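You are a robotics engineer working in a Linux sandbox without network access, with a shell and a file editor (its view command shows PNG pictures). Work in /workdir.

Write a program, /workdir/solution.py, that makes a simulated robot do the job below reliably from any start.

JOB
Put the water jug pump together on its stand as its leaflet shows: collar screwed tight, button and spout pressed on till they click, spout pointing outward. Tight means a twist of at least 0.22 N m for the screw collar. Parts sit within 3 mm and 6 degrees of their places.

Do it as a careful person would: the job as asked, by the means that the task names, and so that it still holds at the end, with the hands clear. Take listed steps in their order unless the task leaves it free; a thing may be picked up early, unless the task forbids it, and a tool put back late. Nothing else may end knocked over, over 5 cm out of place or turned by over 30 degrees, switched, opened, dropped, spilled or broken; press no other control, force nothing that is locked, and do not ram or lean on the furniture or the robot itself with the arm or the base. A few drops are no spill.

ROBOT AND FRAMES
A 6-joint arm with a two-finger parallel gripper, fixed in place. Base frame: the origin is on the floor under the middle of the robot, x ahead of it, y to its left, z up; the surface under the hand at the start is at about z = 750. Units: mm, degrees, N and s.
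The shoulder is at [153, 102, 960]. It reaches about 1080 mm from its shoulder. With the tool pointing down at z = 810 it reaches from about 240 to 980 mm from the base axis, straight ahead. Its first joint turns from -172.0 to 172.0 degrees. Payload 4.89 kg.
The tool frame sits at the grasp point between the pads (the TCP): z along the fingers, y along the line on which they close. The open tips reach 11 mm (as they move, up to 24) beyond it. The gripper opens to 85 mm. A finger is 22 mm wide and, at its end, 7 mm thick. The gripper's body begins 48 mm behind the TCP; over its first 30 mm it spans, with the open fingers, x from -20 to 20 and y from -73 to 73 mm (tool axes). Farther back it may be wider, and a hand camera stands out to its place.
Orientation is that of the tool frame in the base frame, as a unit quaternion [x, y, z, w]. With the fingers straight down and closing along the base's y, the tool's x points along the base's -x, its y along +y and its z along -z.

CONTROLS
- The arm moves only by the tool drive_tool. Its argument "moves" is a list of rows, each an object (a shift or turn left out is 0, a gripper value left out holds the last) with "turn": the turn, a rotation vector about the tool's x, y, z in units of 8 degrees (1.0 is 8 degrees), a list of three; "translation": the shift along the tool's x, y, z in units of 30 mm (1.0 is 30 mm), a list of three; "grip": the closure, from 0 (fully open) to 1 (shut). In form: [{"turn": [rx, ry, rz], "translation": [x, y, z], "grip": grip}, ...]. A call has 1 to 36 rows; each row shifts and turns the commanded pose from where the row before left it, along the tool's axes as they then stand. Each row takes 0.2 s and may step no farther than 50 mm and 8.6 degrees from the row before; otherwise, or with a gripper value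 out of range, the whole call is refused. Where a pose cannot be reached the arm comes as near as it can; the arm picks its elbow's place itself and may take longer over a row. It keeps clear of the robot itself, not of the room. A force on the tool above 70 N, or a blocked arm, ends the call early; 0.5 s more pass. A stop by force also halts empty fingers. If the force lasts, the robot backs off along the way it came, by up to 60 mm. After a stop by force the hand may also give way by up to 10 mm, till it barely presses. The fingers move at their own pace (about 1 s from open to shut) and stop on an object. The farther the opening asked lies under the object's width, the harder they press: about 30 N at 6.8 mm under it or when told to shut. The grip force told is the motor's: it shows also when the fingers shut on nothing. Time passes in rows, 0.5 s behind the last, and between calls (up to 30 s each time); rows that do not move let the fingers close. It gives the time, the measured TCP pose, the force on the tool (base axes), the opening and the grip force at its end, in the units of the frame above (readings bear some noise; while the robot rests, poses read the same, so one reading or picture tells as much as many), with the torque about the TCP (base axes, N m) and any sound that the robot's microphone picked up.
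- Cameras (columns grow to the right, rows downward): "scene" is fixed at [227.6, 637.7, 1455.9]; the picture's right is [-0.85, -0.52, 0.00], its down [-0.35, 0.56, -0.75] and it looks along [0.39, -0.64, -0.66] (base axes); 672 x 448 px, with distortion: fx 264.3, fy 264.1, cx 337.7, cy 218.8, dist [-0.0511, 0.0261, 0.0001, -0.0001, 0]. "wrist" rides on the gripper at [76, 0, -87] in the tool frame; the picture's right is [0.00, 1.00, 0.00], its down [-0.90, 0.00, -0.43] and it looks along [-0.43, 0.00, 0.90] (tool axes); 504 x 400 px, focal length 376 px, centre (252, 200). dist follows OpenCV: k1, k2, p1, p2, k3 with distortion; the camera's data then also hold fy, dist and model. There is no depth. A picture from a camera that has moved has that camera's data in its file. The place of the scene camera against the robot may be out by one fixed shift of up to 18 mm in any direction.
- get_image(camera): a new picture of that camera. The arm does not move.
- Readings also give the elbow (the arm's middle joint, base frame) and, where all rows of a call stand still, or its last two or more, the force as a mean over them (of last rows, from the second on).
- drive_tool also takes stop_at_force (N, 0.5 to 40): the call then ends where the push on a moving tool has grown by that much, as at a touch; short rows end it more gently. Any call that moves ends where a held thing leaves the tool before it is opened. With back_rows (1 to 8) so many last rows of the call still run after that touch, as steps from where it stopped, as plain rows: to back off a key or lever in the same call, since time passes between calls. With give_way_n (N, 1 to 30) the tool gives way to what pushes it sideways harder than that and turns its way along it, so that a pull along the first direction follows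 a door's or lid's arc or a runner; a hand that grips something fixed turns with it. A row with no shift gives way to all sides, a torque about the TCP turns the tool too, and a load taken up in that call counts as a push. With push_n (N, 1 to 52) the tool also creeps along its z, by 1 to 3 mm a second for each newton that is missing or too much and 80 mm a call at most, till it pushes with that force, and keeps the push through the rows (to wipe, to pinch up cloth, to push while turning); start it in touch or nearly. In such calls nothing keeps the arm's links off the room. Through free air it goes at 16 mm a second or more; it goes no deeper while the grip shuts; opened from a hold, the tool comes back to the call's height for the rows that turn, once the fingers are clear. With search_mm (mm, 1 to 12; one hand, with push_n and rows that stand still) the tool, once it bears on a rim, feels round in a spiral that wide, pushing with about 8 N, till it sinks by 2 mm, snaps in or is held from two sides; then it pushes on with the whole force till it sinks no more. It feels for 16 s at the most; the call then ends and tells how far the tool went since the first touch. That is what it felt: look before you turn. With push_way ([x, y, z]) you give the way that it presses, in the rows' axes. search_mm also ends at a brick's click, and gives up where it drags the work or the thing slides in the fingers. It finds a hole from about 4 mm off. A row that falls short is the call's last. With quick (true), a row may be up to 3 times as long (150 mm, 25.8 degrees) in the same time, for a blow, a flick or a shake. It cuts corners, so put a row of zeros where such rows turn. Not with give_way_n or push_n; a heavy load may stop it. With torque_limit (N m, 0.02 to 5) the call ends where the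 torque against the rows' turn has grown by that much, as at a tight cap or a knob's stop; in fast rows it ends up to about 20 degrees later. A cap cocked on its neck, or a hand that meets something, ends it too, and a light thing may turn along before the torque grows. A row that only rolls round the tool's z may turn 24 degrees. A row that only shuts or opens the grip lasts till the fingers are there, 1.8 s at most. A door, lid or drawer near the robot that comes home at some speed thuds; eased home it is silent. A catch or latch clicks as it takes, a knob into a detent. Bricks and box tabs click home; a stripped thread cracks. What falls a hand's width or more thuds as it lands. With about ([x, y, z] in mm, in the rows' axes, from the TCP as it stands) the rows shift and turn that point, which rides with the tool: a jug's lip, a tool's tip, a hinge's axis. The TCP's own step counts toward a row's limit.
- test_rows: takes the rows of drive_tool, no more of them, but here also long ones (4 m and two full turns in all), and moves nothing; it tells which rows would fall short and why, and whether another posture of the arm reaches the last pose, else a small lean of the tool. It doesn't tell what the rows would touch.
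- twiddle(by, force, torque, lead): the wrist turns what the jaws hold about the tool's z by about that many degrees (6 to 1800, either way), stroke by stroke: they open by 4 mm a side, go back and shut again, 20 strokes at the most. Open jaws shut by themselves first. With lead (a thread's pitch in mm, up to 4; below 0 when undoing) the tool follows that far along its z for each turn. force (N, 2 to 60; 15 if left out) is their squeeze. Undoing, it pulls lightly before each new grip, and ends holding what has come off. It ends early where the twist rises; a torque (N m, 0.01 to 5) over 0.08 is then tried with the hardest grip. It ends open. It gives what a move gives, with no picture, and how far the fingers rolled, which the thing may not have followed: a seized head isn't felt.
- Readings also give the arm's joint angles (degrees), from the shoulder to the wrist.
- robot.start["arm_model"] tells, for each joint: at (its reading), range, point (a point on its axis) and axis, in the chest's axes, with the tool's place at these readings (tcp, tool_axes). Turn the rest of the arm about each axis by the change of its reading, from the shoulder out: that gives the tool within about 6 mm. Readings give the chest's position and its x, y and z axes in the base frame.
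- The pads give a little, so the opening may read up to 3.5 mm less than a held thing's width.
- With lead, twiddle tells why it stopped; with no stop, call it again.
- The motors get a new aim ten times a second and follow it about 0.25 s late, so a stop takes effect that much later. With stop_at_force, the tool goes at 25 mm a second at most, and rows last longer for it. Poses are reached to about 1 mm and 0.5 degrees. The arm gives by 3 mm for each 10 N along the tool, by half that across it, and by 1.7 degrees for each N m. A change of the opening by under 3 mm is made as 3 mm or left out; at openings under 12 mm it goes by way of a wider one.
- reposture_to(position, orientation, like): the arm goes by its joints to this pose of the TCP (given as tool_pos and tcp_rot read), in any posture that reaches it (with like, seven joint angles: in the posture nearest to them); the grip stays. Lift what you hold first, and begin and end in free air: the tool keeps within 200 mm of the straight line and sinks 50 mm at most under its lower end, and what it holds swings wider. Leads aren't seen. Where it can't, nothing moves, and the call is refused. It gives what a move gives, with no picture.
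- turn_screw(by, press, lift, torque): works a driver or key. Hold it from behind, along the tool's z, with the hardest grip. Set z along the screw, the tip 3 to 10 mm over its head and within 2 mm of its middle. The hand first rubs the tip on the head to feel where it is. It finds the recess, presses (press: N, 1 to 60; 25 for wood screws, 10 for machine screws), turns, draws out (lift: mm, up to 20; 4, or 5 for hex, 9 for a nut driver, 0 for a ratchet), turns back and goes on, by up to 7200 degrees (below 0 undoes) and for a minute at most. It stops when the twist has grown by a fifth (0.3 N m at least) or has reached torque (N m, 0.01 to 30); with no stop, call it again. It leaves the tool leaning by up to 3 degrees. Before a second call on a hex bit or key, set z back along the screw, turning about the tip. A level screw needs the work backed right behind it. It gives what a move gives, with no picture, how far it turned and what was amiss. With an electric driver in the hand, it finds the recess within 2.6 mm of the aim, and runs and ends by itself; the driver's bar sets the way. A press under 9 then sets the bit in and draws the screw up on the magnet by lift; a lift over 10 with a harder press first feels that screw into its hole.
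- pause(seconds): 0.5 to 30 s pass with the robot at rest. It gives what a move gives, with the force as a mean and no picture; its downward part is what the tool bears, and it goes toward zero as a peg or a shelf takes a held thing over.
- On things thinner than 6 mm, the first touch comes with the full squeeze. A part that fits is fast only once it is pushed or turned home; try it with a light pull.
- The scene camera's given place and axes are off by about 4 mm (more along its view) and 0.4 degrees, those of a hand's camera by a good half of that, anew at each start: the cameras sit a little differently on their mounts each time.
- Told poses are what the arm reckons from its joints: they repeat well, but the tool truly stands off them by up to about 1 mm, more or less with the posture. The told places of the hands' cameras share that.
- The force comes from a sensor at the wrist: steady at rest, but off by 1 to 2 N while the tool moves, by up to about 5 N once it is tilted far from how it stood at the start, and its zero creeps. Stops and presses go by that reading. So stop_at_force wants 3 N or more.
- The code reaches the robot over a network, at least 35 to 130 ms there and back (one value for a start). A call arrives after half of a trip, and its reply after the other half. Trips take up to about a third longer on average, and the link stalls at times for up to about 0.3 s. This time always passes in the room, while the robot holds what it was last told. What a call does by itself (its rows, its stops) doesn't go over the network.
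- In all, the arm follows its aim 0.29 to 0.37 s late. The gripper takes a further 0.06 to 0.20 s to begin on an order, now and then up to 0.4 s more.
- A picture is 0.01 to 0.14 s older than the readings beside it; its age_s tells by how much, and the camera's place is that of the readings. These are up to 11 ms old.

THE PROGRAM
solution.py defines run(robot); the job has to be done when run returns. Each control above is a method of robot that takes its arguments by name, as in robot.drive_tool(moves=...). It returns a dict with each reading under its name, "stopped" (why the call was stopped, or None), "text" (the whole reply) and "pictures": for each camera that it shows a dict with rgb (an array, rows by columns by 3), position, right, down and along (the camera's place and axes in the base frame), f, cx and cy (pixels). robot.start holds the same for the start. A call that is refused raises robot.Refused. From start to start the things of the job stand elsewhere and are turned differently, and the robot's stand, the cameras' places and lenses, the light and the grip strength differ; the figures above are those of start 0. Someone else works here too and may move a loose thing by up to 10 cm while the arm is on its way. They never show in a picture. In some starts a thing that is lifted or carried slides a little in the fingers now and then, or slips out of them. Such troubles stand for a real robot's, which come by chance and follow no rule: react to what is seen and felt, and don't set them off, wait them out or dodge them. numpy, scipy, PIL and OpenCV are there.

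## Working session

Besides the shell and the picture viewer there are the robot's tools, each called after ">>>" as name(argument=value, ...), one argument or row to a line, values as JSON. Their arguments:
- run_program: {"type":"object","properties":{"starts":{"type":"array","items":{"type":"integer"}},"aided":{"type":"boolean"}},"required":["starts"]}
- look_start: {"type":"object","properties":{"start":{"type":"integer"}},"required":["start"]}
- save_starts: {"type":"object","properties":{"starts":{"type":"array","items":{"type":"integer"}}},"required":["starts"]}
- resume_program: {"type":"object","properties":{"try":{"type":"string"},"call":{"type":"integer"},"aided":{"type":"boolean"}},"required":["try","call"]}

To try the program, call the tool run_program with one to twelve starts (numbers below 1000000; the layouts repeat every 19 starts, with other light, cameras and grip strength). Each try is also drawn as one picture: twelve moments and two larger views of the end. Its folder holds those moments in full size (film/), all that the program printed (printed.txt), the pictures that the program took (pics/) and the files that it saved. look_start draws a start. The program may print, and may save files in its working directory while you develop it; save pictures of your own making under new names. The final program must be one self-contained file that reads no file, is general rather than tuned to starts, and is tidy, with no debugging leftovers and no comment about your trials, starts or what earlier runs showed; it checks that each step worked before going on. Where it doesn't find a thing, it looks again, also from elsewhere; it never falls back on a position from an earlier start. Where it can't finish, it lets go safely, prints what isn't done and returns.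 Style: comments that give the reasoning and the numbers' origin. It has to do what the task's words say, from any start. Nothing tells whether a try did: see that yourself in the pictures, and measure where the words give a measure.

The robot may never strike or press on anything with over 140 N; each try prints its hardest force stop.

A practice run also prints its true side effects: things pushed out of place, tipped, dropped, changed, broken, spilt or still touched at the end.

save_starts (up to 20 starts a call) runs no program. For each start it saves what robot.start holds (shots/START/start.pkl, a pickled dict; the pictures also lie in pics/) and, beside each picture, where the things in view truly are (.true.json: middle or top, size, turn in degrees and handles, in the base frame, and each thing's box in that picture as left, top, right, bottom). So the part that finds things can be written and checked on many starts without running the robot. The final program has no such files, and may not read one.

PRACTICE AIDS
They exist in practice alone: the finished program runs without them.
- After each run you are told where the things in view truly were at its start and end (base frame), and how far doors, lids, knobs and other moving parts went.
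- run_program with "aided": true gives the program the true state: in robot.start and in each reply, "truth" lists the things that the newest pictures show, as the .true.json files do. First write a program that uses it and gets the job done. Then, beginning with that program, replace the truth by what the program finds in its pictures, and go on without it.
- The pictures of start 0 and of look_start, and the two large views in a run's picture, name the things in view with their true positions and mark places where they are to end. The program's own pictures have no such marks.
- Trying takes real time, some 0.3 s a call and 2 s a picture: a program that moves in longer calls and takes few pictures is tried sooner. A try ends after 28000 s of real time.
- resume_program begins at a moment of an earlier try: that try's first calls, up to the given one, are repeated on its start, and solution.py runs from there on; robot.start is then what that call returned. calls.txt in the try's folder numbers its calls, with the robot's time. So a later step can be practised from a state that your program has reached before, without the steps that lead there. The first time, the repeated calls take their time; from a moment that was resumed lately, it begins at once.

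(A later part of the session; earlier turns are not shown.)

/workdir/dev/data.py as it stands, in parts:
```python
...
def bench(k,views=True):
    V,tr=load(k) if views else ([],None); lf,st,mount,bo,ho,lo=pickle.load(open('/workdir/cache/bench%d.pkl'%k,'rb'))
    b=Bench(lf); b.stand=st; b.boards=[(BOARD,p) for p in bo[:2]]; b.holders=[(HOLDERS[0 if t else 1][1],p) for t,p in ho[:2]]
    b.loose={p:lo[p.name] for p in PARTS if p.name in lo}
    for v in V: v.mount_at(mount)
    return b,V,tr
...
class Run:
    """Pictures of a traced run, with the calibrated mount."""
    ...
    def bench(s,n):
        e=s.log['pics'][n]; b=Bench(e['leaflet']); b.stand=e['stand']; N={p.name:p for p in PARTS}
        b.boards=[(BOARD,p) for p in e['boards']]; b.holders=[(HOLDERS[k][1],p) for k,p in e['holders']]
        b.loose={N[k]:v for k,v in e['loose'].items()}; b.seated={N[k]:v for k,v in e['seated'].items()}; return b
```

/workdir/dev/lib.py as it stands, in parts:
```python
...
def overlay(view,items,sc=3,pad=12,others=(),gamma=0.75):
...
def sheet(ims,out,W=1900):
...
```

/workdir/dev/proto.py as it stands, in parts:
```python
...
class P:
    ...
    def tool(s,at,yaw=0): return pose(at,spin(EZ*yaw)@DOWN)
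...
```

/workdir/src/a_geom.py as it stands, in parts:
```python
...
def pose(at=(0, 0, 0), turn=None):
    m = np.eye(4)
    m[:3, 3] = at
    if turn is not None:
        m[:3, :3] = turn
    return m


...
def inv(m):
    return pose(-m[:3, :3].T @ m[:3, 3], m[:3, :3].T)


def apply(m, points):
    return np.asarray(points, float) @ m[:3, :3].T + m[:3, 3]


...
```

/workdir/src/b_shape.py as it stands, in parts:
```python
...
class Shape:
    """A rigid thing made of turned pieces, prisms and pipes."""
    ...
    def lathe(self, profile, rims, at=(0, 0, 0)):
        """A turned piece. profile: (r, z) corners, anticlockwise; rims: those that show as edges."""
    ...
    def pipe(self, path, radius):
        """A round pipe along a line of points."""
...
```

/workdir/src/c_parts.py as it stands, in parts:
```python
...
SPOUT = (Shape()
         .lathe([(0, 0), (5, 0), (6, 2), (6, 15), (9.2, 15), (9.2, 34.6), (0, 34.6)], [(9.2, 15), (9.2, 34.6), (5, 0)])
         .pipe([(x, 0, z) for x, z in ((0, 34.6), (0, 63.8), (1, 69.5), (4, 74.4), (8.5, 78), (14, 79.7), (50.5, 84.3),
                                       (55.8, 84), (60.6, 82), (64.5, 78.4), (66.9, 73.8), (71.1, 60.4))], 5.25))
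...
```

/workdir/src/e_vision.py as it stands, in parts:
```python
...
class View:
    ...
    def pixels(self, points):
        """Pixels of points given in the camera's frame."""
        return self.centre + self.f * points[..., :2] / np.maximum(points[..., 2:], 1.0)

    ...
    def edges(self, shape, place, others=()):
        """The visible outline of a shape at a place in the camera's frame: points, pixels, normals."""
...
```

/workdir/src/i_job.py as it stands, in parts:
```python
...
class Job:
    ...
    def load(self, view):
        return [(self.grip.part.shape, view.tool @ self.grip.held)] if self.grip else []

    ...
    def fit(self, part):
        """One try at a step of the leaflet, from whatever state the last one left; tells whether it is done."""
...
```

>>> run_program(
  starts=[63,64,65,66,67,68,69,70,71,72,73,75],
  aided=true,
)

```text
start 63: the program ran to its end; ended at 725 s after 398 calls; force stops 0; side effects: none; picture: runs/032_start63/film.png
truly, at the start (base frame, mm): pump stand middle [742.0, 70.0, 790.0], turned -103.0 degrees; neck bung middle [747.0, 303.0, 766.0], turned -78.0 degrees; pump body middle [644.0, 314.0, 786.0], turned -73.0 degrees; riser tube middle [873.0, 476.0, 784.0], turned -48.0 degrees; valve ring middle [757.0, 219.0, 765.0], turned -38.0 degrees; pump spring middle [937.0, 366.0, 782.0], turned 39.0 degrees; pump bellows middle [815.0, -125.0, 790.0], turned -19.0 degrees; screw collar middle [681.0, -150.0, 768.0], turned -2.0 degrees; press button middle [545.0, -190.0, 759.0], turned 25.0 degrees; pump spout middle [772.0, -216.0, 808.0], turned -90.0 degrees; pump parts board middle [715.0, 315.0, 770.0], turned -90.0 degrees
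truly, at the end (base frame, mm): pump stand middle [742.0, 70.0, 790.0], turned -103.0 degrees; pump body middle [741.0, 65.0, 821.0], turned -103.0 degrees; pump bellows middle [746.0, 84.0, 876.0], turned -36.0 degrees; screw collar middle [746.0, 85.0, 847.0], turned -159.0 degrees; press button middle [746.0, 84.0, 908.0], turned 56.0 degrees; pump spout middle [723.0, -9.0, 866.0], turned -104.0 degrees; pump leaflet middle [974.0, 65.0, 883.0], turned -90.0 degrees; pump parts board middle [715.0, 315.0, 770.0], turned -90.0 degrees; spout board middle [717.0, -182.0, 764.0], turned -90.0 degrees
The pump is together.

start 64: the program ran to its end; ended at 1154 s after 663 calls; force stops 0; side effects: none; picture: runs/032_start64/film.png
truly, at the start (base frame, mm): pump stand middle [731.0, 333.0, 790.0], turned -37.0 degrees; neck bung middle [503.0, 253.0, 758.0], turned 140.0 degrees; pump body middle [401.0, 464.0, 783.0], turned -61.0 degrees; riser tube middle [493.0, 666.0, 784.0], turned 103.0 degrees; valve ring middle [414.0, 573.0, 757.0], turned 60.0 degrees; pump spring middle [548.0, 523.0, 790.0], turned -59.0 degrees; pump bellows middle [815.0, 75.0, 790.0], turned -155.0 degrees; screw collar middle [744.0, 116.0, 764.0], turned -55.0 degrees; press button middle [604.0, 236.0, 759.0], turned -146.0 degrees; pump spout middle [961.0, 149.0, 808.0], turned -40.0 degrees; pump parts board middle [549.0, 478.0, 770.0], turned -49.0 degrees
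truly, at the end (base frame, mm): pump stand middle [731.0, 333.0, 790.0], turned -37.0 degrees; pump body middle [736.0, 330.0, 822.0], turned -36.0 degrees; pump bellows middle [719.0, 342.0, 876.0], turned -122.0 degrees; screw collar middle [719.0, 342.0, 847.0], turned 135.0 degrees; press button middle [719.0, 342.0, 908.0], turned -130.0 degrees; pump spout middle [631.0, 181.0, 758.0], turned -90.0 degrees; pump leaflet middle [845.0, 503.0, 883.0], turned -45.0 degrees; pump parts board middle [549.0, 478.0, 770.0], turned -49.0 degrees
Not done: pump spout

start 65: the program ran to its end; ended at 0 s after 0 calls; force stops 0; side effects: none; picture: runs/032_start65/film.png
truly, at the start (base frame, mm): pump stand middle [631.0, -27.0, 790.0], turned -96.0 degrees; neck bung middle [420.0, 189.0, 758.0], turned 9.0 degrees; pump body middle [662.0, 171.0, 786.0], turned 62.0 degrees; riser tube middle [664.0, 301.0, 792.0], turned 39.0 degrees; valve ring middle [549.0, 337.0, 757.0], turned 65.0 degrees; pump spring middle [514.0, 32.0, 782.0], turned -11.0 degrees; pump bellows middle [672.0, -199.0, 790.0], turned 85.0 degrees; screw collar middle [462.0, -265.0, 760.0], turned 167.0 degrees; press button middle [616.0, -325.0, 767.0], turned 73.0 degrees; pump spout middle [691.0, -314.0, 808.0], turned -93.0 degrees; pump parts board middle [629.0, 204.0, 770.0], turned -89.0 degrees
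truly, at the end (base frame, mm): pump stand middle [631.0, -27.0, 790.0], turned -96.0 degrees; neck bung middle [420.0, 189.0, 758.0], turned 9.0 degrees; pump body middle [662.0, 171.0, 786.0], turned 62.0 degrees; riser tube middle [664.0, 301.0, 792.0], turned 39.0 degrees; valve ring middle [549.0, 337.0, 757.0], turned 65.0 degrees; pump spring middle [514.0, 32.0, 782.0], turned -11.0 degrees; pump bellows middle [672.0, -199.0, 790.0], turned 85.0 degrees; screw collar middle [462.0, -265.0, 760.0], turned 167.0 degrees; press button middle [616.0, -325.0, 767.0], turned 73.0 degrees; pump spout middle [691.0, -314.0, 808.0], turned -93.0 degrees; pump parts board middle [629.0, 204.0, 770.0], turned -89.0 degrees
Trying again: the leaflet is not in sight
Trying again: the leaflet is not in sight
Trying again: the leaflet is not in sight
Not done: neck bung, pump body, riser tube, valve ring, pump spring, pump bellows, screw collar, press button, pump spout

start 66: the program ran to its end; ended at 834 s after 480 calls; force stops 0; side effects: none; picture: runs/032_start66/film.png
truly, at the start (base frame, mm): pump stand middle [778.0, -16.0, 790.0], turned -99.0 degrees; neck bung middle [939.0, 424.0, 758.0], turned 114.0 degrees; pump body middle [580.0, 246.0, 778.0], turned -114.0 degrees; riser tube middle [644.0, -6.0, 784.0], turned 39.0 degrees; valve ring middle [872.0, 244.0, 762.0], turned 78.0 degrees; pump spring middle [569.0, 96.0, 782.0], turned -178.0 degrees; pump bellows middle [909.0, -255.0, 772.0], turned -92.0 degrees; screw collar middle [527.0, -184.0, 760.0], turned 169.0 degrees; press button middle [701.0, -272.0, 767.0], turned 10.0 degrees; pump spout middle [810.0, -298.0, 808.0], turned -91.0 degrees; spout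 board middle [756.0, -263.0, 764.0], turned -91.0 degrees
truly, at the end (base frame, mm): pump stand middle [808.0, -9.0, 790.0], turned -101.0 degrees; pump body middle [807.0, -15.0, 821.0], turned -101.0 degrees; pump bellows middle [811.0, 6.0, 876.0], turned -72.0 degrees; screw collar middle [811.0, 5.0, 847.0], turned 13.0 degrees; press button middle [811.0, 6.0, 908.0], turned 39.0 degrees; pump spout middle [790.0, -89.0, 866.0], turned -105.0 degrees; pump leaflet middle [1022.0, -43.0, 883.0], turned -87.0 degrees; pump parts board middle [765.0, 215.0, 770.0], turned -90.0 degrees; spout board middle [756.0, -263.0, 764.0], turned -91.0 degrees
Trying again: the pump bellows is no longer where it was
Trying again: the pump bellows is no longer where it was
The pump is together.

start 67: the program ran to its end; ended at 747 s after 427 calls; force stops 0; side effects: none; picture: runs/032_start67/film.png
truly, at the start (base frame, mm): pump stand middle [552.0, 544.0, 790.0], turned -45.0 degrees; neck bung middle [317.0, 908.0, 758.0], turned 145.0 degrees; pump body middle [375.0, 605.0, 786.0], turned 135.0 degrees; riser tube middle [457.0, 942.0, 784.0], turned -26.0 degrees; valve ring middle [363.0, 781.0, 765.0], turned -2.0 degrees; pump spring middle [664.0, 476.0, 782.0], turned 125.0 degrees; pump bellows middle [554.0, 249.0, 782.0], turned 150.0 degrees; screw collar middle [659.0, 278.0, 768.0], turned 69.0 degrees; press button middle [749.0, 228.0, 767.0], turned 109.0 degrees; pump spout middle [792.0, 368.0, 808.0], turned -45.0 degrees; pump parts board middle [389.0, 693.0, 770.0], turned -45.0 degrees
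truly, at the end (base frame, mm): pump stand middle [552.0, 545.0, 790.0], turned -45.0 degrees; pump body middle [556.0, 541.0, 821.0], turned -43.0 degrees; pump bellows middle [542.0, 556.0, 876.0], turned 179.0 degrees; screw collar middle [541.0, 555.0, 847.0], turned -89.0 degrees; press button middle [542.0, 556.0, 908.0], turned -158.0 degrees; pump spout middle [612.0, 489.0, 866.0], turned -42.0 degrees; pump leaflet middle [704.0, 715.0, 883.0], turned -42.0 degrees; pump parts board middle [389.0, 693.0, 770.0], turned -45.0 degrees
Trying again: the screw collar is no longer where it was
The pump is together.

start 68: the program ran to its end; ended at 722 s after 402 calls; force stops 0; side effects: none; picture: runs/032_start68/film.png
truly, at the start (base frame, mm): pump stand middle [646.0, -25.0, 790.0], turned -97.0 degrees; neck bung middle [631.0, 379.0, 758.0], turned 140.0 degrees; pump body middle [474.0, 29.0, 778.0], turned -145.0 degrees; riser tube middle [546.0, 207.0, 792.0], turned 146.0 degrees; valve ring middle [778.0, 267.0, 757.0], turned -103.0 degrees; pump spring middle [660.0, 216.0, 790.0], turned -165.0 degrees; pump bellows middle [631.0, -203.0, 790.0], turned 160.0 degrees; screw collar middle [524.0, -194.0, 765.0], turned -55.0 degrees; press button middle [544.0, -465.0, 759.0], turned -152.0 degrees; pump spout middle [696.0, -297.0, 808.0], turned -92.0 degrees; pump parts board middle [606.0, 205.0, 770.0], turned -89.0 degrees
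truly, at the end (base frame, mm): pump stand middle [646.0, -25.0, 790.0], turned -97.0 degrees; pump body middle [646.0, -31.0, 821.0], turned -96.0 degrees; pump bellows middle [649.0, -10.0, 876.0], turned 176.0 degrees; screw collar middle [648.0, -11.0, 847.0], turned 108.0 degrees; press button middle [649.0, -10.0, 908.0], turned -105.0 degrees; pump spout middle [637.0, -107.0, 866.0], turned -96.0 degrees; pump leaflet middle [878.0, -22.0, 883.0], turned -90.0 degrees; pump parts board middle [606.0, 205.0, 770.0], turned -89.0 degrees; spout board middle [642.0, -261.0, 764.0], turned -92.0 degrees
The pump is together.

start 69: the program ran to its end; ended at 789 s after 446 calls; force stops 0; side effects: none; picture: runs/032_start69/film.png
truly, at the start (base frame, mm): pump stand middle [625.0, -5.0, 790.0], turned -90.0 degrees; neck bung middle [626.0, 328.0, 763.0], turned 72.0 degrees; pump body middle [445.0, -102.0, 778.0], turned 133.0 degrees; riser tube middle [626.0, 400.0, 784.0], turned 10.0 degrees; valve ring middle [733.0, 40.0, 757.0], turned 3.0 degrees; pump spring middle [474.0, 49.0, 782.0], turned 61.0 degrees; pump bellows middle [612.0, -166.0, 790.0], turned 102.0 degrees; screw collar middle [448.0, -233.0, 760.0], turned -1.0 degrees; press button middle [530.0, -346.0, 767.0], turned 128.0 degrees; pump spout middle [679.0, -291.0, 808.0], turned -91.0 degrees; pump leaflet middle [870.0, -10.0, 883.0], turned -88.0 degrees; pump parts board middle [615.0, 215.0, 770.0], turned -90.0 degrees; spout board middle [624.0, -255.0, 764.0], turned -91.0 degrees
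truly, at the end (base frame, mm): pump stand middle [625.0, -5.0, 790.0], turned -90.0 degrees; pump body middle [625.0, -11.0, 821.0], turned -89.0 degrees; pump bellows middle [625.0, 10.0, 876.0], turned 112.0 degrees; screw collar middle [625.0, 10.0, 847.0], turned -155.0 degrees; press button middle [625.0, 10.0, 908.0], turned 168.0 degrees; pump spout middle [628.0, -87.0, 866.0], turned -87.0 degrees; pump parts board middle [615.0, 215.0, 770.0], turned -90.0 degrees; pump leaflet middle [870.0, -10.0, 883.0], turned -88.0 degrees
Trying again: the press button slipped out of the fingers
The pump is together.

start 70: the program ran to its end; ended at 789 s after 456 calls; force stops 0; side effects: none; picture: runs/032_start70/film.png
truly, at the start (base frame, mm): pump stand middle [613.0, 83.0, 790.0], turned -84.0 degrees; neck bung middle [499.0, 400.0, 764.0], turned 93.0 degrees; pump body middle [557.0, 257.0, 786.0], turned -6.0 degrees; riser tube middle [577.0, 493.0, 784.0], turned -96.0 degrees; valve ring middle [404.0, 232.0, 757.0], turned -40.0 degrees; pump spring middle [715.0, 496.0, 782.0], turned -104.0 degrees; pump bellows middle [632.0, -324.0, 782.0], turned 56.0 degrees; screw collar middle [585.0, -73.0, 768.0], turned -164.0 degrees; press button middle [479.0, -193.0, 759.0], turned -89.0 degrees; pump spout middle [670.0, -199.0, 808.0], turned -90.0 degrees; spout board middle [615.0, -165.0, 764.0], turned -90.0 degrees; pump leaflet middle [866.0, 104.0, 883.0], turned -93.0 degrees; pump parts board middle [604.0, 307.0, 770.0], turned -91.0 degrees
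truly, at the end (base frame, mm): pump stand middle [613.0, 83.0, 790.0], turned -84.0 degrees; pump body middle [614.0, 76.0, 821.0], turned -85.0 degrees; pump bellows middle [612.0, 97.0, 876.0], turned 100.0 degrees; screw collar middle [612.0, 97.0, 847.0], turned 25.0 degrees; press button middle [612.0, 97.0, 908.0], turned -75.0 degrees; pump spout middle [620.0, 0.0, 866.0], turned -85.0 degrees; pump parts board middle [604.0, 307.0, 770.0], turned -91.0 degrees; pump leaflet middle [866.0, 104.0, 883.0], turned -93.0 degrees; spout board middle [614.0, -165.0, 764.0], turned -90.0 degrees
Trying again: the pump body slipped out of the fingers
Trying again: the pump spring slipped out of the fingers
The pump is together.

start 71: the program ran to its end; ended at 680 s after 398 calls; force stops 0; side effects: none; picture: runs/032_start71/film.png
truly, at the start (base frame, mm): pump stand middle [652.0, 84.0, 790.0], turned -96.0 degrees; neck bung middle [683.0, 525.0, 758.0], turned 90.0 degrees; pump body middle [568.0, 265.0, 786.0], turned 96.0 degrees; riser tube middle [438.0, 277.0, 784.0], turned 75.0 degrees; valve ring middle [780.0, 328.0, 757.0], turned 76.0 degrees; pump spring middle [497.0, 161.0, 782.0], turned -57.0 degrees; pump bellows middle [531.0, -226.0, 790.0], turned -80.0 degrees; screw collar middle [419.0, -186.0, 760.0], turned 152.0 degrees; press button middle [458.0, -87.0, 759.0], turned -167.0 degrees; pump spout middle [670.0, -199.0, 808.0], turned -90.0 degrees; pump parts board middle [615.0, 315.0, 770.0], turned -90.0 degrees
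truly, at the end (base frame, mm): pump stand middle [652.0, 84.0, 790.0], turned -96.0 degrees; pump body middle [652.0, 78.0, 821.0], turned -98.0 degrees; pump bellows middle [655.0, 99.0, 876.0], turned -51.0 degrees; screw collar middle [654.0, 99.0, 847.0], turned 8.0 degrees; press button middle [655.0, 99.0, 908.0], turned -138.0 degrees; pump spout middle [641.0, 3.0, 866.0], turned -98.0 degrees; pump leaflet middle [876.0, 86.0, 883.0], turned -91.0 degrees; pump parts board middle [615.0, 315.0, 770.0], turned -90.0 degrees; spout board middle [615.0, -165.0, 764.0], turned -90.0 degrees
The pump is together.

start 72: the program ran to its end; ended at 1201 s after 738 calls; force stops 0; side effects: none; picture: runs/032_start72/film.png
truly, at the start (base frame, mm): pump stand middle [702.0, 122.0, 790.0], turned -98.0 degrees; neck bung middle [811.0, 492.0, 758.0], turned 49.0 degrees; pump body middle [531.0, 311.0, 781.0], turned 145.0 degrees; riser tube middle [733.0, 563.0, 784.0], turned 142.0 degrees; valve ring middle [629.0, 540.0, 757.0], turned -17.0 degrees; pump spring middle [664.0, 404.0, 790.0], turned 47.0 degrees; pump bellows middle [617.0, -60.0, 790.0], turned 36.0 degrees; screw collar middle [842.0, -134.0, 760.0], turned -91.0 degrees; press button middle [621.0, -170.0, 767.0], turned 85.0 degrees; pump spout middle [698.0, -133.0, 808.0], turned -90.0 degrees; spout board middle [644.0, -99.0, 764.0], turned -90.0 degrees; pump leaflet middle [923.0, 151.0, 883.0], turned -90.0 degrees
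truly, at the end (base frame, mm): pump stand middle [702.0, 122.0, 790.0], turned -98.0 degrees; pump body middle [702.0, 115.0, 822.0], turned -98.0 degrees; riser tube middle [705.0, 135.0, 816.0], turned 114.0 degrees; valve ring middle [705.0, 135.0, 838.0], turned -173.0 degrees; pump spring middle [705.0, 135.0, 861.0], turned 32.0 degrees; pump bellows middle [525.0, 151.0, 782.0], turned 25.0 degrees; screw collar middle [524.0, 151.0, 760.0], turned 115.0 degrees; press button middle [621.0, -170.0, 767.0], turned 85.0 degrees; pump spout middle [698.0, -133.0, 808.0], turned -90.0 degrees; pump leaflet middle [923.0, 151.0, 883.0], turned -90.0 degrees; spout board middle [644.0, -99.0, 764.0], turned -90.0 degrees; pump parts board middle [665.0, 365.0, 770.0], turned -90.0 degrees
Trying again: the valve ring slipped out of the fingers
Trying again: the screw collar slipped out of the fingers
Trying again: the screw collar slipped out of the fingers
Trying again: the screw collar slipped out of the fingers
Trying again: the screw collar was hemmed in
Trying again: the screw collar is no longer where it was
Trying again: the screw collar is not in sight
Trying again: the screw collar is no longer where it was
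Trying again: the screw collar is not in sight
Not done: screw collar, press button, pump spout

start 73: the program ran to its end; ended at 898 s after 553 calls; force stops 0; side effects: none; picture: runs/032_start73/film.png
truly, at the start (base frame, mm): pump stand middle [629.0, -81.0, 790.0], turned -92.0 degrees; neck bung middle [461.0, 75.0, 758.0], turned 88.0 degrees; pump body middle [469.0, -49.0, 778.0], turned 23.0 degrees; riser tube middle [702.0, 50.0, 792.0], turned -141.0 degrees; valve ring middle [613.0, 333.0, 757.0], turned -54.0 degrees; pump spring middle [712.0, 228.0, 790.0], turned 136.0 degrees; pump bellows middle [673.0, -506.0, 782.0], turned -142.0 degrees; screw collar middle [491.0, -224.0, 764.0], turned -129.0 degrees; press button middle [693.0, -256.0, 767.0], turned 69.0 degrees; pump spout middle [670.0, -349.0, 808.0], turned -90.0 degrees; pump parts board middle [624.0, 142.0, 770.0], turned -86.0 degrees; pump leaflet middle [848.0, -69.0, 883.0], turned -92.0 degrees
truly, at the end (base frame, mm): pump stand middle [629.0, -81.0, 790.0], turned -92.0 degrees; pump body middle [629.0, -87.0, 821.0], turned -93.0 degrees; pump bellows middle [630.0, -66.0, 876.0], turned -113.0 degrees; screw collar middle [630.0, -66.0, 847.0], turned 33.0 degrees; press button middle [630.0, -66.0, 908.0], turned 172.0 degrees; pump spout middle [624.0, -163.0, 866.0], turned -94.0 degrees; pump leaflet middle [848.0, -69.0, 883.0], turned -92.0 degrees; pump parts board middle [624.0, 142.0, 770.0], turned -86.0 degrees; spout board middle [615.0, -315.0, 764.0], turned -90.0 degrees
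Trying again: the neck bung slipped out of the fingers
The pump is together.

start 75: the program ran to its end; ended at 734 s after 416 calls; force stops 0; side effects: none; picture: runs/032_start75/film.png
truly, at the start (base frame, mm): pump stand middle [606.0, 75.0, 790.0], turned -92.0 degrees; neck bung middle [741.0, 451.0, 758.0], turned 156.0 degrees; pump body middle [669.0, 328.0, 786.0], turned -5.0 degrees; riser tube middle [366.0, 259.0, 784.0], turned 101.0 degrees; valve ring middle [525.0, 223.0, 761.0], turned 98.0 degrees; pump spring middle [729.0, 147.0, 782.0], turned 75.0 degrees; pump bellows middle [757.0, -66.0, 782.0], turned 107.0 degrees; screw collar middle [607.0, -211.0, 768.0], turned -65.0 degrees; press button middle [467.0, -330.0, 759.0], turned 38.0 degrees; pump spout middle [670.0, -199.0, 808.0], turned -90.0 degrees
truly, at the end (base frame, mm): pump stand middle [606.0, 75.0, 790.0], turned -92.0 degrees; pump body middle [606.0, 69.0, 821.0], turned -92.0 degrees; pump bellows middle [607.0, 90.0, 876.0], turned 72.0 degrees; screw collar middle [607.0, 90.0, 847.0], turned 123.0 degrees; press button middle [607.0, 90.0, 908.0], turned 83.0 degrees; pump spout middle [602.0, -7.0, 866.0], turned -94.0 degrees; pump leaflet middle [867.0, 73.0, 883.0], turned -89.0 degrees; pump parts board middle [629.0, 309.0, 770.0], turned -87.0 degrees; spout board middle [615.0, -165.0, 764.0], turned -90.0 degrees
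The pump is together.
```

```bash
cd /workdir; grep -A70 "> fit pump spout" runs/032_start64/trace.txt | grep -v "drive 4 False" | cut -c1-150 | head -64; python3 - <<'E'
exec(open('/workdir/dev/lib.py').read())
print(open('/workdir/runs/032_start65/trace.txt').read()[:600]); print(os.listdir('/workdir/runs/032_start65/pics'))
p=json.load(open('/workdir/runs/032_start65/pics/000_wrist.json')); print(p)
E
```

```text
 387  95   61 > fit pump spout
 393  97   63   locate pump spout [934.8 171.6 762.6] t2.0 y-40 ERR [ 0.2  0.  -1.9] tilt 2/2
 400  98   64   take pump spout gap 10.4 force 29 slant 10 pose [ 4.  6. -5. 44.]
 402  99   64   in_fingers [-0.  -0.  -1.3] [-0.1 -0.   0.1] 0.48 ERR [ 0.2 -1.1 -1. ] tilt 2/2
 405 100   65   in_fingers [ 2.4  0.1 -0.8] [  0.  -13.   -0.2] 0.61 ERR [-2.1  1.  -1.7] tilt 13/0
 405 100   65   line_up pump spout True False
 409 101   65   in_fingers [-0.  -0.  -0.9] [-0.1 -0.   0.1] 0.54 ERR [-1.4  1.4  0.6] tilt 0/13
 411 102   65   in_fingers [ 0.  -0.1  1.1] [0.1 0.  0.1] 0.55 ERR [-2.1  0.8 -0.6] tilt 0/13
 413 102   65   insert pump spout True at [66.2  1.4 71.9] t0.2 y-0
 414 102   65   drive 12 True tcp [778.5 299.  885.1] F [5.6, -4.0, 10.7] T [-0.16, -0.18, 0.0] gap 10.4/29.1  []
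 415 102   65   drive 18 True tcp [778.8 299.1 885. ] F [4.3, -4.3, 15.8] T [-0.16, -0.17, 0.01] gap 10.4/29.7  []
 416 102   65   drive 24 True tcp [779.4 298.5 884.4] F [5.4, -5.5, 24.4] T [-0.2, 0.01, 0.06] gap 10.4/29.5  []
 417 102   65   drive 30 True tcp [780.3 298.  883.9] F [7.1, -7.3, 30.0] T [-0.3, -0.02, 0.08] gap 10.4/29.4  []
 418 102   65   drive 38 True tcp [780.9 297.  883. ] F [9.9, -9.0, 36.0] T [-0.29, -0.1, 0.05] gap 10.4/29.7  []
 419 102   65   drive 46 True tcp [781.2 297.1 882.7] F [8.4, -10.1, 46.0] T [-0.27, 0.14, 0.09] gap 10.4/30.1  []
 420 102   65   drive 52 True tcp [781.8 297.  882.5] F [7.8, -11.2, 51.3] T [-0.21, 0.25, 0.1] gap 10.4/29.7  []
 421 102   65   drive 1 True tcp [777.4 299.8 885.1] F [3.2, -2.2, 2.4] T [0.01, -0.04, -0.01] gap 10.4/29.5  []
 423 102   65   drive  True tcp [779.3 298.6 943.8] F [0.1, 0.0, -0.7] T [0.0, 0.03, 0.0] gap 19.2/0.1  ['heard: thud']
 429 104   66   inspect pump spout None loose [65.1  0.6 71.8] t0.0 y-0ERR [-151.2  113.2  100.4] tilt 0/95
 429 104   66 fit pump spout False
 429 104   66 > fit pump spout
 433 106   68   find pump spout 0.26 [736.1 296.2 829.2] t83.6 y-33
 445 110   71   locate pump spout [997.4 202.5 769.2] t95.4 y-92 ERR [ 2.7 -0.2 -0.2] tilt 95/95
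 453 111   71   take pump spout gap 18.0 force 26 slant 60 pose [ 5. 35. -4.  6.]
 455 112   71   in_fingers [-0.4 -0.1 -1.5] [ 0.5  0.  -0.8] 0.60 ERR [ 2.3 -0.5  1. ] tilt 95/94
 455 112   71   insert pump spout False at [306.4  53.2  42.4] t95.0 y-55
 455 112   71   > set_down 
 461 112   72   set_down  
 461 112   72 fit pump spout False
 461 112   72 > fit pump spout
 470 114   73   locate pump spout [706.2 188.  761.5] t96.8 y-89 ERR [ 2.5 -0.2 -0.5] tilt 97/95
 478 115   74   take pump spout gap 18.0 force 25 slant 90 pose [ 5.  6. -1.  3.]
 480 116   74   in_fingers [-0.3  0.1 -1.4] [ 0.8  0.  -0.4] 0.67 ERR [ 2.6 -0.3 -0.2] tilt 96/95
 480 116   74   insert pump spout False at [  80.9 -130.9   35.4] t96.2 y-51
 480 116   74   > set_down 
 486 116   75   set_down  
 486 116   75 fit pump spout False
 486 116   75 > fit pump spout
 495 118   76   locate pump spout [692.  201.  761.9] t97.1 y-90 ERR [ 2.6  0.6 -0.3] tilt 97/95
 503 119   76   take pump spout gap 18.0 force 25 slant 90 pose [ 7.  5. -2.  7.]
 505 120   76   in_fingers [ 0.1  0.2 -0.7] [-0.7  0.   0.2] 0.72 ERR [ 2.5 -0.8  0. ] tilt 95/95
 505 120   76   insert pump spout False at [  62.4 -128.6   34. ] t95.4 y-54
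 505 120   76   > set_down 
 511 120   77   set_down  
 511 120   77 fit pump spout False
 511 120   77 > fit pump spout
 520 122   79   locate pump spout [677.6 214.5 762.3] t96.9 y-90 ERR [ 2.3  0.1 -0. ] tilt 97/95
 528 123   79   take pump spout gap 18.0 force 25 slant 90 pose [ 8.  5. -1.  8.]
 530 124   79   in_fingers [-0.1 -0.  -0.5] [ 0.2  0.  -0.2] 0.70 ERR [ 2.6 -0.6 -0. ] tilt 96/95
 530 124   79   insert pump spout False at [  43.2 -127.3   34.1] t95.5 y-53
 530 124   79   > set_down 
 536 124   80   set_down  
 536 124   80 fit pump spout False
 536 124   80 > fit pump spout
 545 126   81   locate pump spout [677.4 215.  762.3] t97.1 y-90 ERR [ 3.  -0.2 -0.3] tilt 97/95
 553 127   82   take pump spout gap 18.0 force 26 slant 90 pose [ 8.  5. -1.  8.]
 555 128   82   in_fingers [-0.2  0.  -0.3] [-0.8  0.  -0.4] 0.69 ERR [ 2.3 -0.4  0.1] tilt 95/95
 555 128   82   insert pump spout False at [  42.3 -126.4   34.3] t94.7 y-53
 555 128   82   > set_down 
 561 128   83   set_down  
 561 128   83 fit pump spout False
 561 128   83 > fit pump spout
 570 130   84   locate pump spout [677.9 214.7 761.7] t95.8 y-90 ERR [2.6 0.3 0.1] tilt 96/95
 578 131   84   take pump spout gap 18.0 force 26 slant 90 pose [8. 5. 0. 7.]
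   0   0    0 > explore 
   0   0    0   ! find_leaflet  Trouble('the leaflet is not in sight')
   0   0    0 ! explore  Trouble('the leaflet is not in sight')
   0   0    0 > explore 
   0   0    1   ! find_leaflet  Trouble('the leaflet is not in sight')
   0   0    1 ! explore  Trouble('the leaflet is not in sight')
   0   0    1 > explore 
   0   0    1   ! find_leaflet  Trouble('the leaflet is not in sight')
   0   0    1 ! explore  Trouble('the leaflet is not in sight')
   0   0    1 end

['000_scene.png', '000_wrist.json', '000_scene.json', '000_wrist.png']
{'position': [256.9, 282.7, 1128.6], 'right': [0.0001, 1.0, -0.0002], 'down': [0.9027, 0.0, 0.4302], 'along': [0.4302, -0.0002, -0.9027], 'f': 375.6, 'cx': 252.0, 'cy': 200.0, 'age_s': 0.094}
```

```bash
cd /workdir && grep -A90 "> fit screw collar" runs/032_start72/trace.txt | cut -c1-190 | grep -vE "! (insert|line_up)" | head -56
```

```text
 252  70   57 > fit screw collar
 259  72   58   locate screw collar [ 841.4 -134.4  750.2] t1.3 y0 ERR [-0.3 -0.4  0.2] tilt 1/0
 267  73   58   take screw collar gap 58.9 force 35 slant 0 pose [-19.  -0.  -0.  20.]
 269  74   58   in_fingers [ 0.3  0.1 -0.9] [-0.1  0.5 -0. ] 0.73 ERR [ 0.5 -0.3  1. ] tilt 0/0
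 270  74   58   drive  False tcp [ 841.3 -133.9  894.8] F [0.7, -1.4, -0.3] T [0.21, 0.12, 0.02] gap 50.5/0.0 stopped in row 4: the held thing left the tool; the commande []
 272  74   58 ! fit screw collar Trouble('the screw collar slipped out of the fingers')
 272  74   58 > fit screw collar
 285  78   59   locate screw collar [ 867.8 -127.   749.7] t1.2 y0 ERR [ 0.  -0.1 -0.3] tilt 1/0
 293  79   59   take screw collar gap 58.9 force 36 slant 0 pose [-18.  -0.   0.  36.]
 295  80   59   in_fingers [ 0.5  0.1 -1.2] [-0.   0.5  0. ] 0.75 ERR [-0.1 -0.5  1. ] tilt 1/0
 296  80   59   drive  False tcp [ 867.4 -127.3  928.3] F [0.3, -0.8, -0.1] T [0.09, 0.04, 0.04] gap 49.9/0.1 stopped in row 6: the held thing left the tool; the commande []
 298  80   59 ! fit screw collar Trouble('the screw collar slipped out of the fingers')
 298  80   59 > fit screw collar
 311  84   60   locate screw collar [ 853.1 -155.3  749.6] t1.3 y60 ERR [ 0.3 -0.4 -0.4] tilt 1/0
 319  85   61   take screw collar gap 58.9 force 35 slant 0 pose [-21.  -0.   0.   5.]
 321  86   61   in_fingers [ 0.4  0.1 -1.2] [-0.   0.5  0. ] 0.74 ERR [-0.  -0.7  0.9] tilt 1/0
 323  86   61   drive  False tcp [822.2 -58.7 891.9] F [0.2, -1.0, 0.6] T [0.16, 0.04, 0.03] gap 50.5/0.1 stopped in row 5: the held thing left the tool; the commande []
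 325  86   61 ! fit screw collar Trouble('the screw collar slipped out of the fingers')
 325  86   61 > fit screw collar
 338  90   62   locate screw collar [785.5 -51.4 770.6] t179.5 y-180 ERR [ 0.6 -0.4  0.7] tilt 180/180
 338  90   62   > drag screw collar
 343  90   62     drive 4 False tcp [813.3 -51.3 794. ] F [0.0, 0.0, 1.6] T [0.02, 0.04, 0.03] gap 0.0/24.5 stopped in row 16: the force on the tool changed by as much  []
 344  90   62     drive 3 True tcp [823.2 -89.7 793.9] F [0.5, 1.1, 2.3] T [0.07, 0.0, 0.02] gap 0.0/23.6  []
 345  90   62   drag screw collar 
 345  90   62   ! take screw collar Trouble('the screw collar was hemmed in')
 345  90   62 ! fit screw collar Trouble('the screw collar was hemmed in')
 345  90   62 > fit screw collar
 354  92   62   locate screw collar [787.8 -74.1 771.1] t179.6 y-180 ERR [-0.1 -0.   1.1] tilt 180/180
 363  93   63   take screw collar gap 58.0 force 25 slant 135 pose [-28. -31.  35.  43.]
 365  94   63   in_fingers [-0.1  0.1 -0.6] [ 0.  -0.2 -0. ] 0.83 ERR [-0.1 -1.5  1.5] tilt 179/180
 365  94   63   insert screw collar False at [197.8 111.   43.5] t179.4 y-82
 365  94   63   > set_down 
 368  94   65     drive 4 False tcp [488.5 117.8 785.8] F [-0.1, -0.8, -0.3] T [0.07, -0.08, 0.1] gap 58.0/25.1 stopped in row 25: the force on the tool changed by as much  []
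 370  94   65   set_down  
 370  94   65 fit screw collar False
 370  94   65 > fit screw collar
 379  96   66   locate screw collar [497.6 115.4 779.9] t90.7 y155 ERR [ 0.3  0.3 -0.3] tilt 91/90
 387  97   66   take screw collar gap 58.3 force 35 slant 45 pose [-11. -44.  14.  14.]
 389  98   66   in_fingers [ 1.2  0.  -1.9] [ 0.1  0.  -0.1] 0.80 ERR [ 0.9 -1.2  2.2] tilt 90/90
 393  99   66   in_fingers [ 0.4  0.  -0.2] [ 0.   0.5 -0. ] 0.85 ERR [-1.8 -0.7  0.8] tilt 1/0
 395 100   67   in_fingers [ 0.1  0.  -0.3] [-0.  -0.2  0. ] 0.84 ERR [-2.3 -0.1  0.7] tilt 0/1
 398 100   67   drive 4 False tcp [700.9 135.3 874.2] F [0.4, 0.7, 0.2] T [-0.03, 0.11, -0.07] gap 58.3/34.5 stopped in row 5: the force on the tool changed by as much a []
 400 100   67   drive 4 False tcp [701.5 135.3 874. ] F [0.9, 1.1, 0.8] T [-0.1, 0.18, -0.13] gap 58.3/34.9 stopped in row 8: the force on the tool changed by as much a []
 402 100   67   drive 4 False tcp [701.1 135.6 872.7] F [0.7, 0.6, 0.2] T [0.01, 0.16, -0.04] gap 58.3/34.5 stopped in row 7: the force on the tool changed by as much a []
 404 100   67   drive 4 False tcp [701.6 136.3 873.3] F [0.6, 0.0, 0.3] T [0.03, 0.12, 0.0] gap 58.3/34.3 stopped in row 6: the force on the tool changed by as much a []
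 406 100   67   drive 4 False tcp [701.4 134.6 875. ] F [0.2, 0.3, -0.5] T [0.03, 0.06, 0.0] gap 58.3/34.8 stopped in row 5: the force on the tool changed by as much a []
 408 100   67   drive 4 False tcp [701.6 136.  874.8] F [0.3, 0.3, -0.4] T [-0.02, 0.08, -0.04] gap 58.3/34.2 stopped in row 7: the force on the tool changed by as much a []
 410 100   67   drive 4 False tcp [702.2 134.7 874.6] F [0.0, 1.0, -0.3] T [-0.03, 0.09, -0.04] gap 58.3/35.3 stopped in row 7: the force on the tool changed by as much a []
 412 100   67   drive 4 False tcp [702.6 135.7 874.9] F [-0.2, -0.1, 0.9] T [0.03, 0.06, 0.01] gap 58.3/34.9 stopped in row 7: the force on the tool changed by as much a []
 414 100   67   drive 4 False tcp [700.9 135.7 873.1] F [-0.2, 0.7, 1.2] T [-0.03, 0.16, -0.05] gap 58.3/34.1 stopped in row 7: the force on the tool changed by as much a []
 416 100   67   drive 4 False tcp [702.3 136.8 874.4] F [0.1, 0.6, -0.3] T [-0.04, 0.09, -0.04] gap 58.3/34.5 stopped in row 6: the force on the tool changed by as much a []
 418 100   67   drive 4 False tcp [700.6 134.8 872.8] F [-0.6, 2.4, 1.2] T [0.07, 0.14, -0.02] gap 58.3/35.0 stopped in row 10: the force on the tool changed by as much  []
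 420 100   67   drive 4 False tcp [700.5 136.4 873. ] F [1.0, 0.8, 0.6] T [-0.02, 0.12, -0.06] gap 58.3/34.7 stopped in row 7: the force on the tool changed by as much a []
 422 100   67   drive 4 False tcp [702.6 134.1 875.2] F [-0.9, 1.5, 0.5] T [0.04, 0.14, 0.0] gap 58.3/34.7 stopped in row 5: the force on the tool changed by as much a []
 427 101   67   in_fingers [-0.   0.   0.3] [ 0.1  3.8 -0. ] 0.86 ERR [-2.2 -0.8  0.4] tilt 4/3
 429 102   68   in_fingers [-0.2  0.   0.2] [-0.  -0.1  0. ] 0.88 ERR [-1.7 -0.6  0.7] tilt 0/1
```

```bash
cd /workdir && cat > /tmp/d.py <<'E'
exec(open('/workdir/dev/data.py').read())
R=Run('032_start64'); ims=[]
for n,m in ((99,100),(100,100),(100,101),(102,102)):
    v=R(n); h=R.log['pics'][m]['held'][1]
    ims.append(overlay(v,[(SPOUT,v.tool@h)],sc=4,pad=25))
    print(fit(SPOUT,[v],v.tool@h,(.01,)*6,reaches=(2,)).share)
sheet(ims,'/workdir/pics/a.png')
E
python3 /tmp/d.py
```

```text
0.47876938502772326
0.47312927104489705
0.6106440450912398
0.4491599423767094
```

View /workdir/pics/a.png

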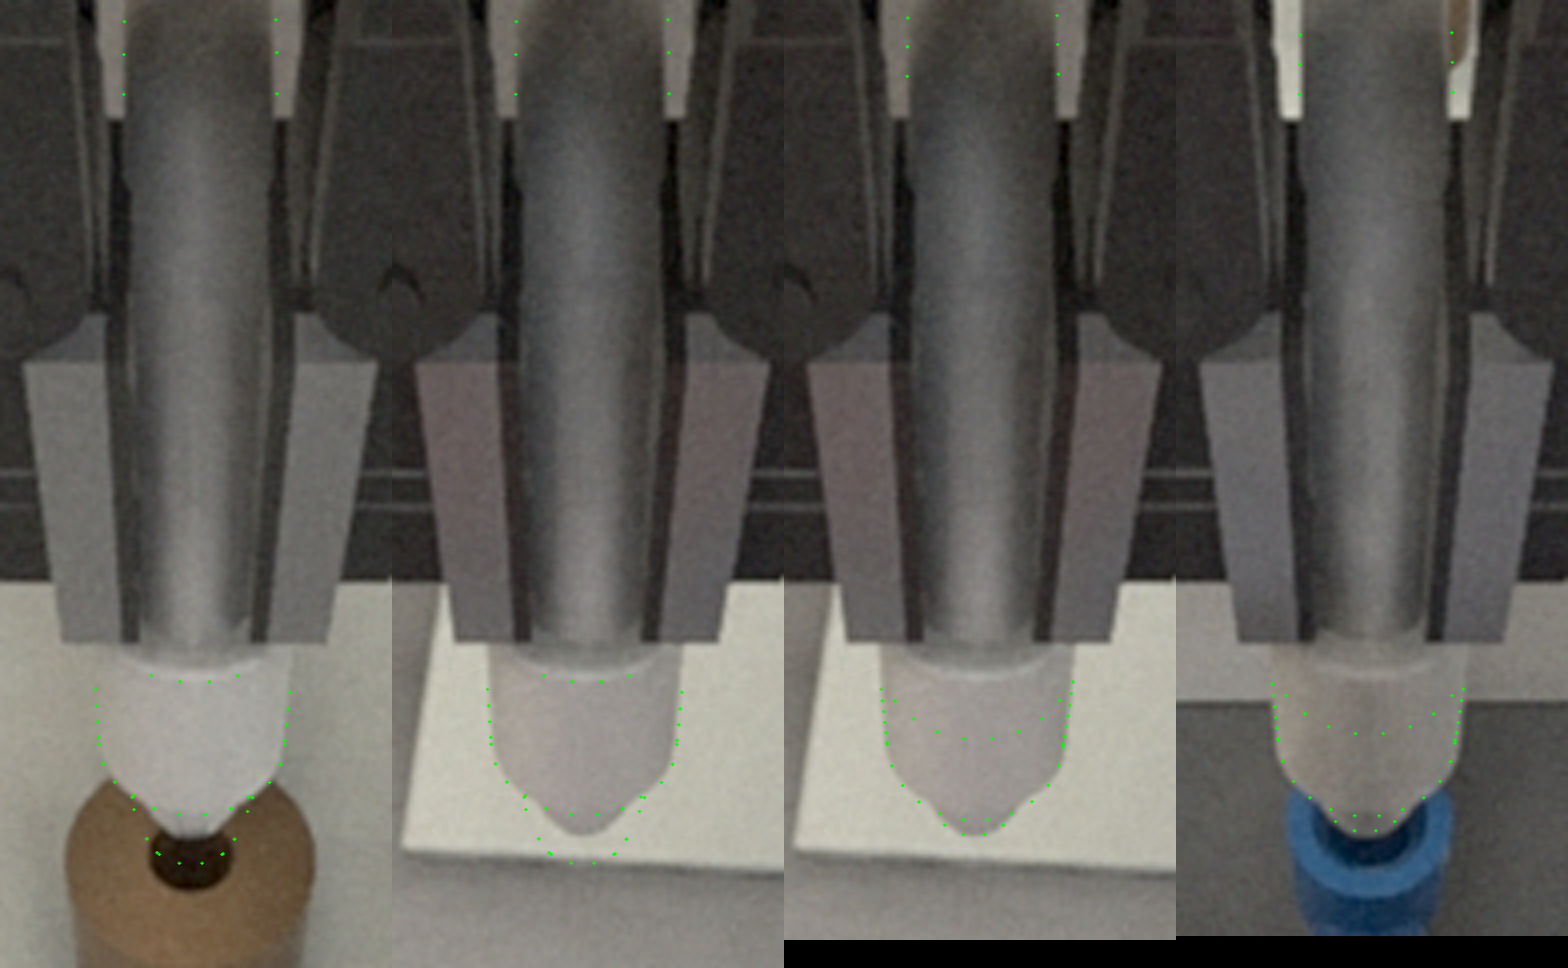

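```bash
cd /workdir && cat > /tmp/d.py <<'E'
exec(open('/workdir/dev/data.py').read())
ims=[]
for run,n in (('032_start64',115),('032_start64',118),('030_start58',112)):
    R=Run(run); b=R.bench(n+ (0 if n!=118 else 1)); P=b.loose[spout]; v=R(n if n!=118 else 119)
    # rectified onto the spout's own plane
    s=12; xs=np.arange(-20,85,1/s); zs=np.arange(95,-8,-1/s); X,Z=np.meshgrid(xs,zs)
    pts=apply(inv(v.camera)@P,np.stack([X,0*X,Z],-1)); uv=v.pixels(pts).astype(np.float32)
    im=cv2.remap(v.rgb[:,:,::-1].copy(),uv[...,0],uv[...,1],cv2.INTER_CUBIC); im=cv2.normalize(im,None,0,255,cv2.NORM_MINMAX)
    e=v.edges(SPOUT,inv(v.camera)@P)[0]; C=inv(P)@v.camera; o=C[:3,3]; d=apply(C,e)-o; q=o+d*(-o[1]/d[:,1:2])
    for x,_,z in q: cv2.circle(im,(int((x+20)*s),int((95-z)*s)),2,(0,255,0),-1)
    for z in range(-5,40,5): cv2.putText(im,str(z),(2,int((95-z)*s)+4),0,0.5,(0,255,255)); cv2.line(im,(25,int((95-z)*s)),(50,int((95-z)*s)),(0,255,255))
    print(o); ims.append(im[:, :1260] if not ims else im[600:,:480])
sheet([ims[0],np.vstack(ims[1:])],'/workdir/pics/a.png')
E
python3 /tmp/d.py
```

```text
[ -2.23 168.73 104.55]
[ -1.24 167.96 104.72]
[  1.03 168.39 -47.49]
```

View /workdir/pics/a.png

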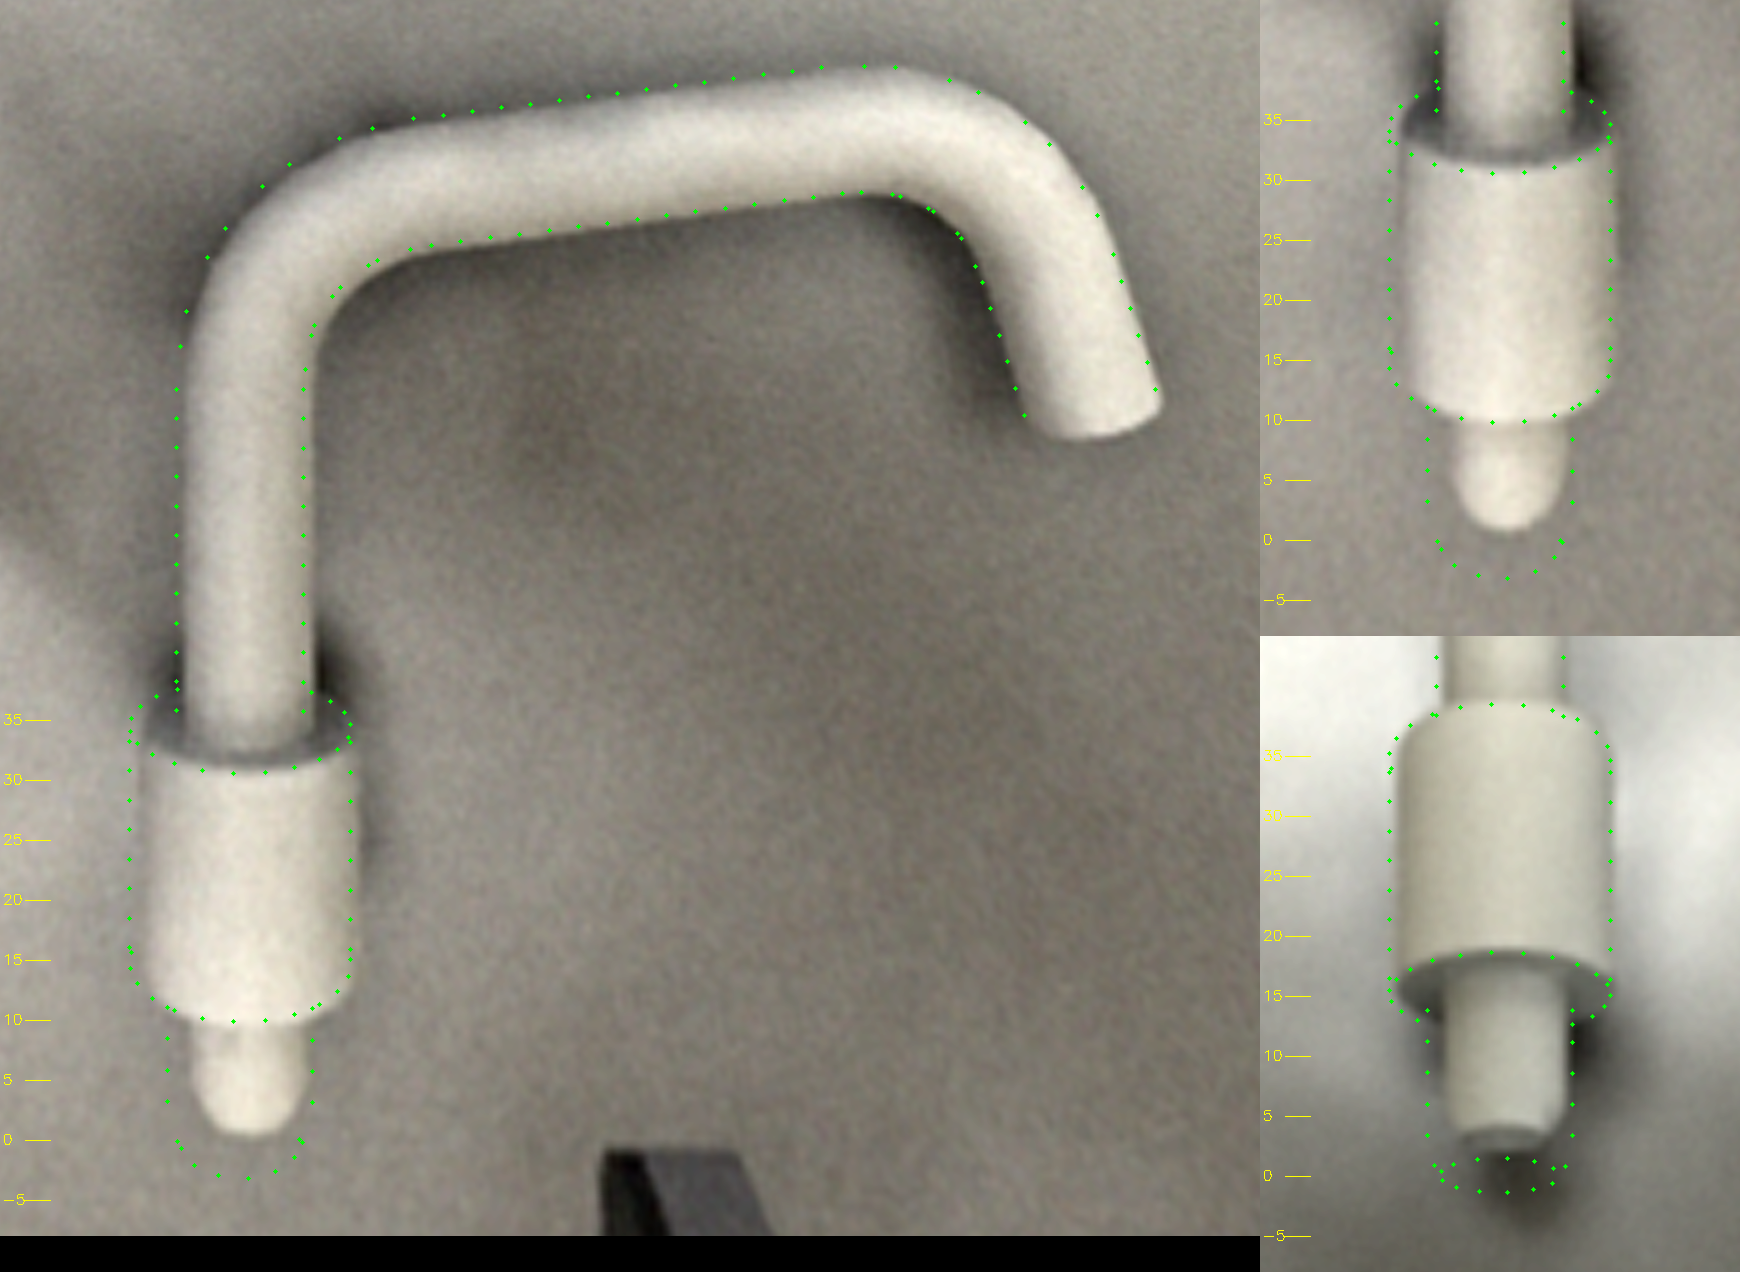

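```bash
cd /workdir && cat > /tmp/d.py <<'E'
exec(open('/workdir/dev/data.py').read())
def mk(p):
    r0,rn,zc,z1,rs,z2,rp,za,zb,xb,xe,ze=p
    path=[(0,z2),(0,za-15.9),(1,za-10.2),(4,za-5.3),(8.5,za-1.7),(14,za),(xb,zb),(xb+5.3,zb-.3),(xb+10.1,zb-2.3),(xb+14,zb-5.9),(xb+16.4,zb-10.5),(xe,ze)]
    return Shape().lathe([(0,0),(r0,0),(rn,zc),(rn,z1),(rs,z1),(rs,z2),(0,z2)],[(rs,z1),(rs,z2),(r0,0)]).pipe([(x,0,z) for x,z in path],rp)
p=np.array([3.3,4.85,2,12,9.05,32.1,5.25,76.7,81.3,50.5,71.1,57.4])
sets=[]
for run,ns,m in (('032_start64',(113,114,115),115),('032_start64',(117,118,119),119),('030_start58',(110,111,112),112),('030_start58',(104,105,106),106),('032_start64',(109,110,111),111)):
    R=Run(run); sets.append([[R(n) for n in ns],R.bench(m).loose[spout]@pose((0,0,3))])
def total(S,refit=False):
    t=0
    for s in sets:
        m=fit(S,s[0],s[1],reaches=(3,2,2) if refit else (2,)); t+=m.share
        if refit: s[1]=m.place
    return t/len(sets)
cur=total(mk(p),True); print(cur)
for step in (0.4,0.2,0.1):
    for i in range(len(p)):
        for sg in (1,-1):
            while True:
                q=p.copy(); q[i]+=sg*step; t=total(mk(q))
                if t>cur+2e-4: p,cur=q,t
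                else: break
    cur=total(mk(p),True); print(cur,p,flush=True)
E
OMP_NUM_THREADS=1 timeout 550 python3 /tmp/d.py
```

```text
0.6245005847327458
0.6293200603356455 [ 3.3   4.85  2.4  12.    9.05 32.1   5.25 76.3  80.9  50.5  70.7  57.4 ]
0.6644573432777371 [ 3.3   4.85  2.4  12.    9.05 32.1   5.05 76.3  80.9  50.1  70.7  57.4 ]
0.670531680488452 [ 3.3   4.75  2.4  12.1   8.95 32.1   5.05 76.3  81.   50.   70.7  57.4 ]
```

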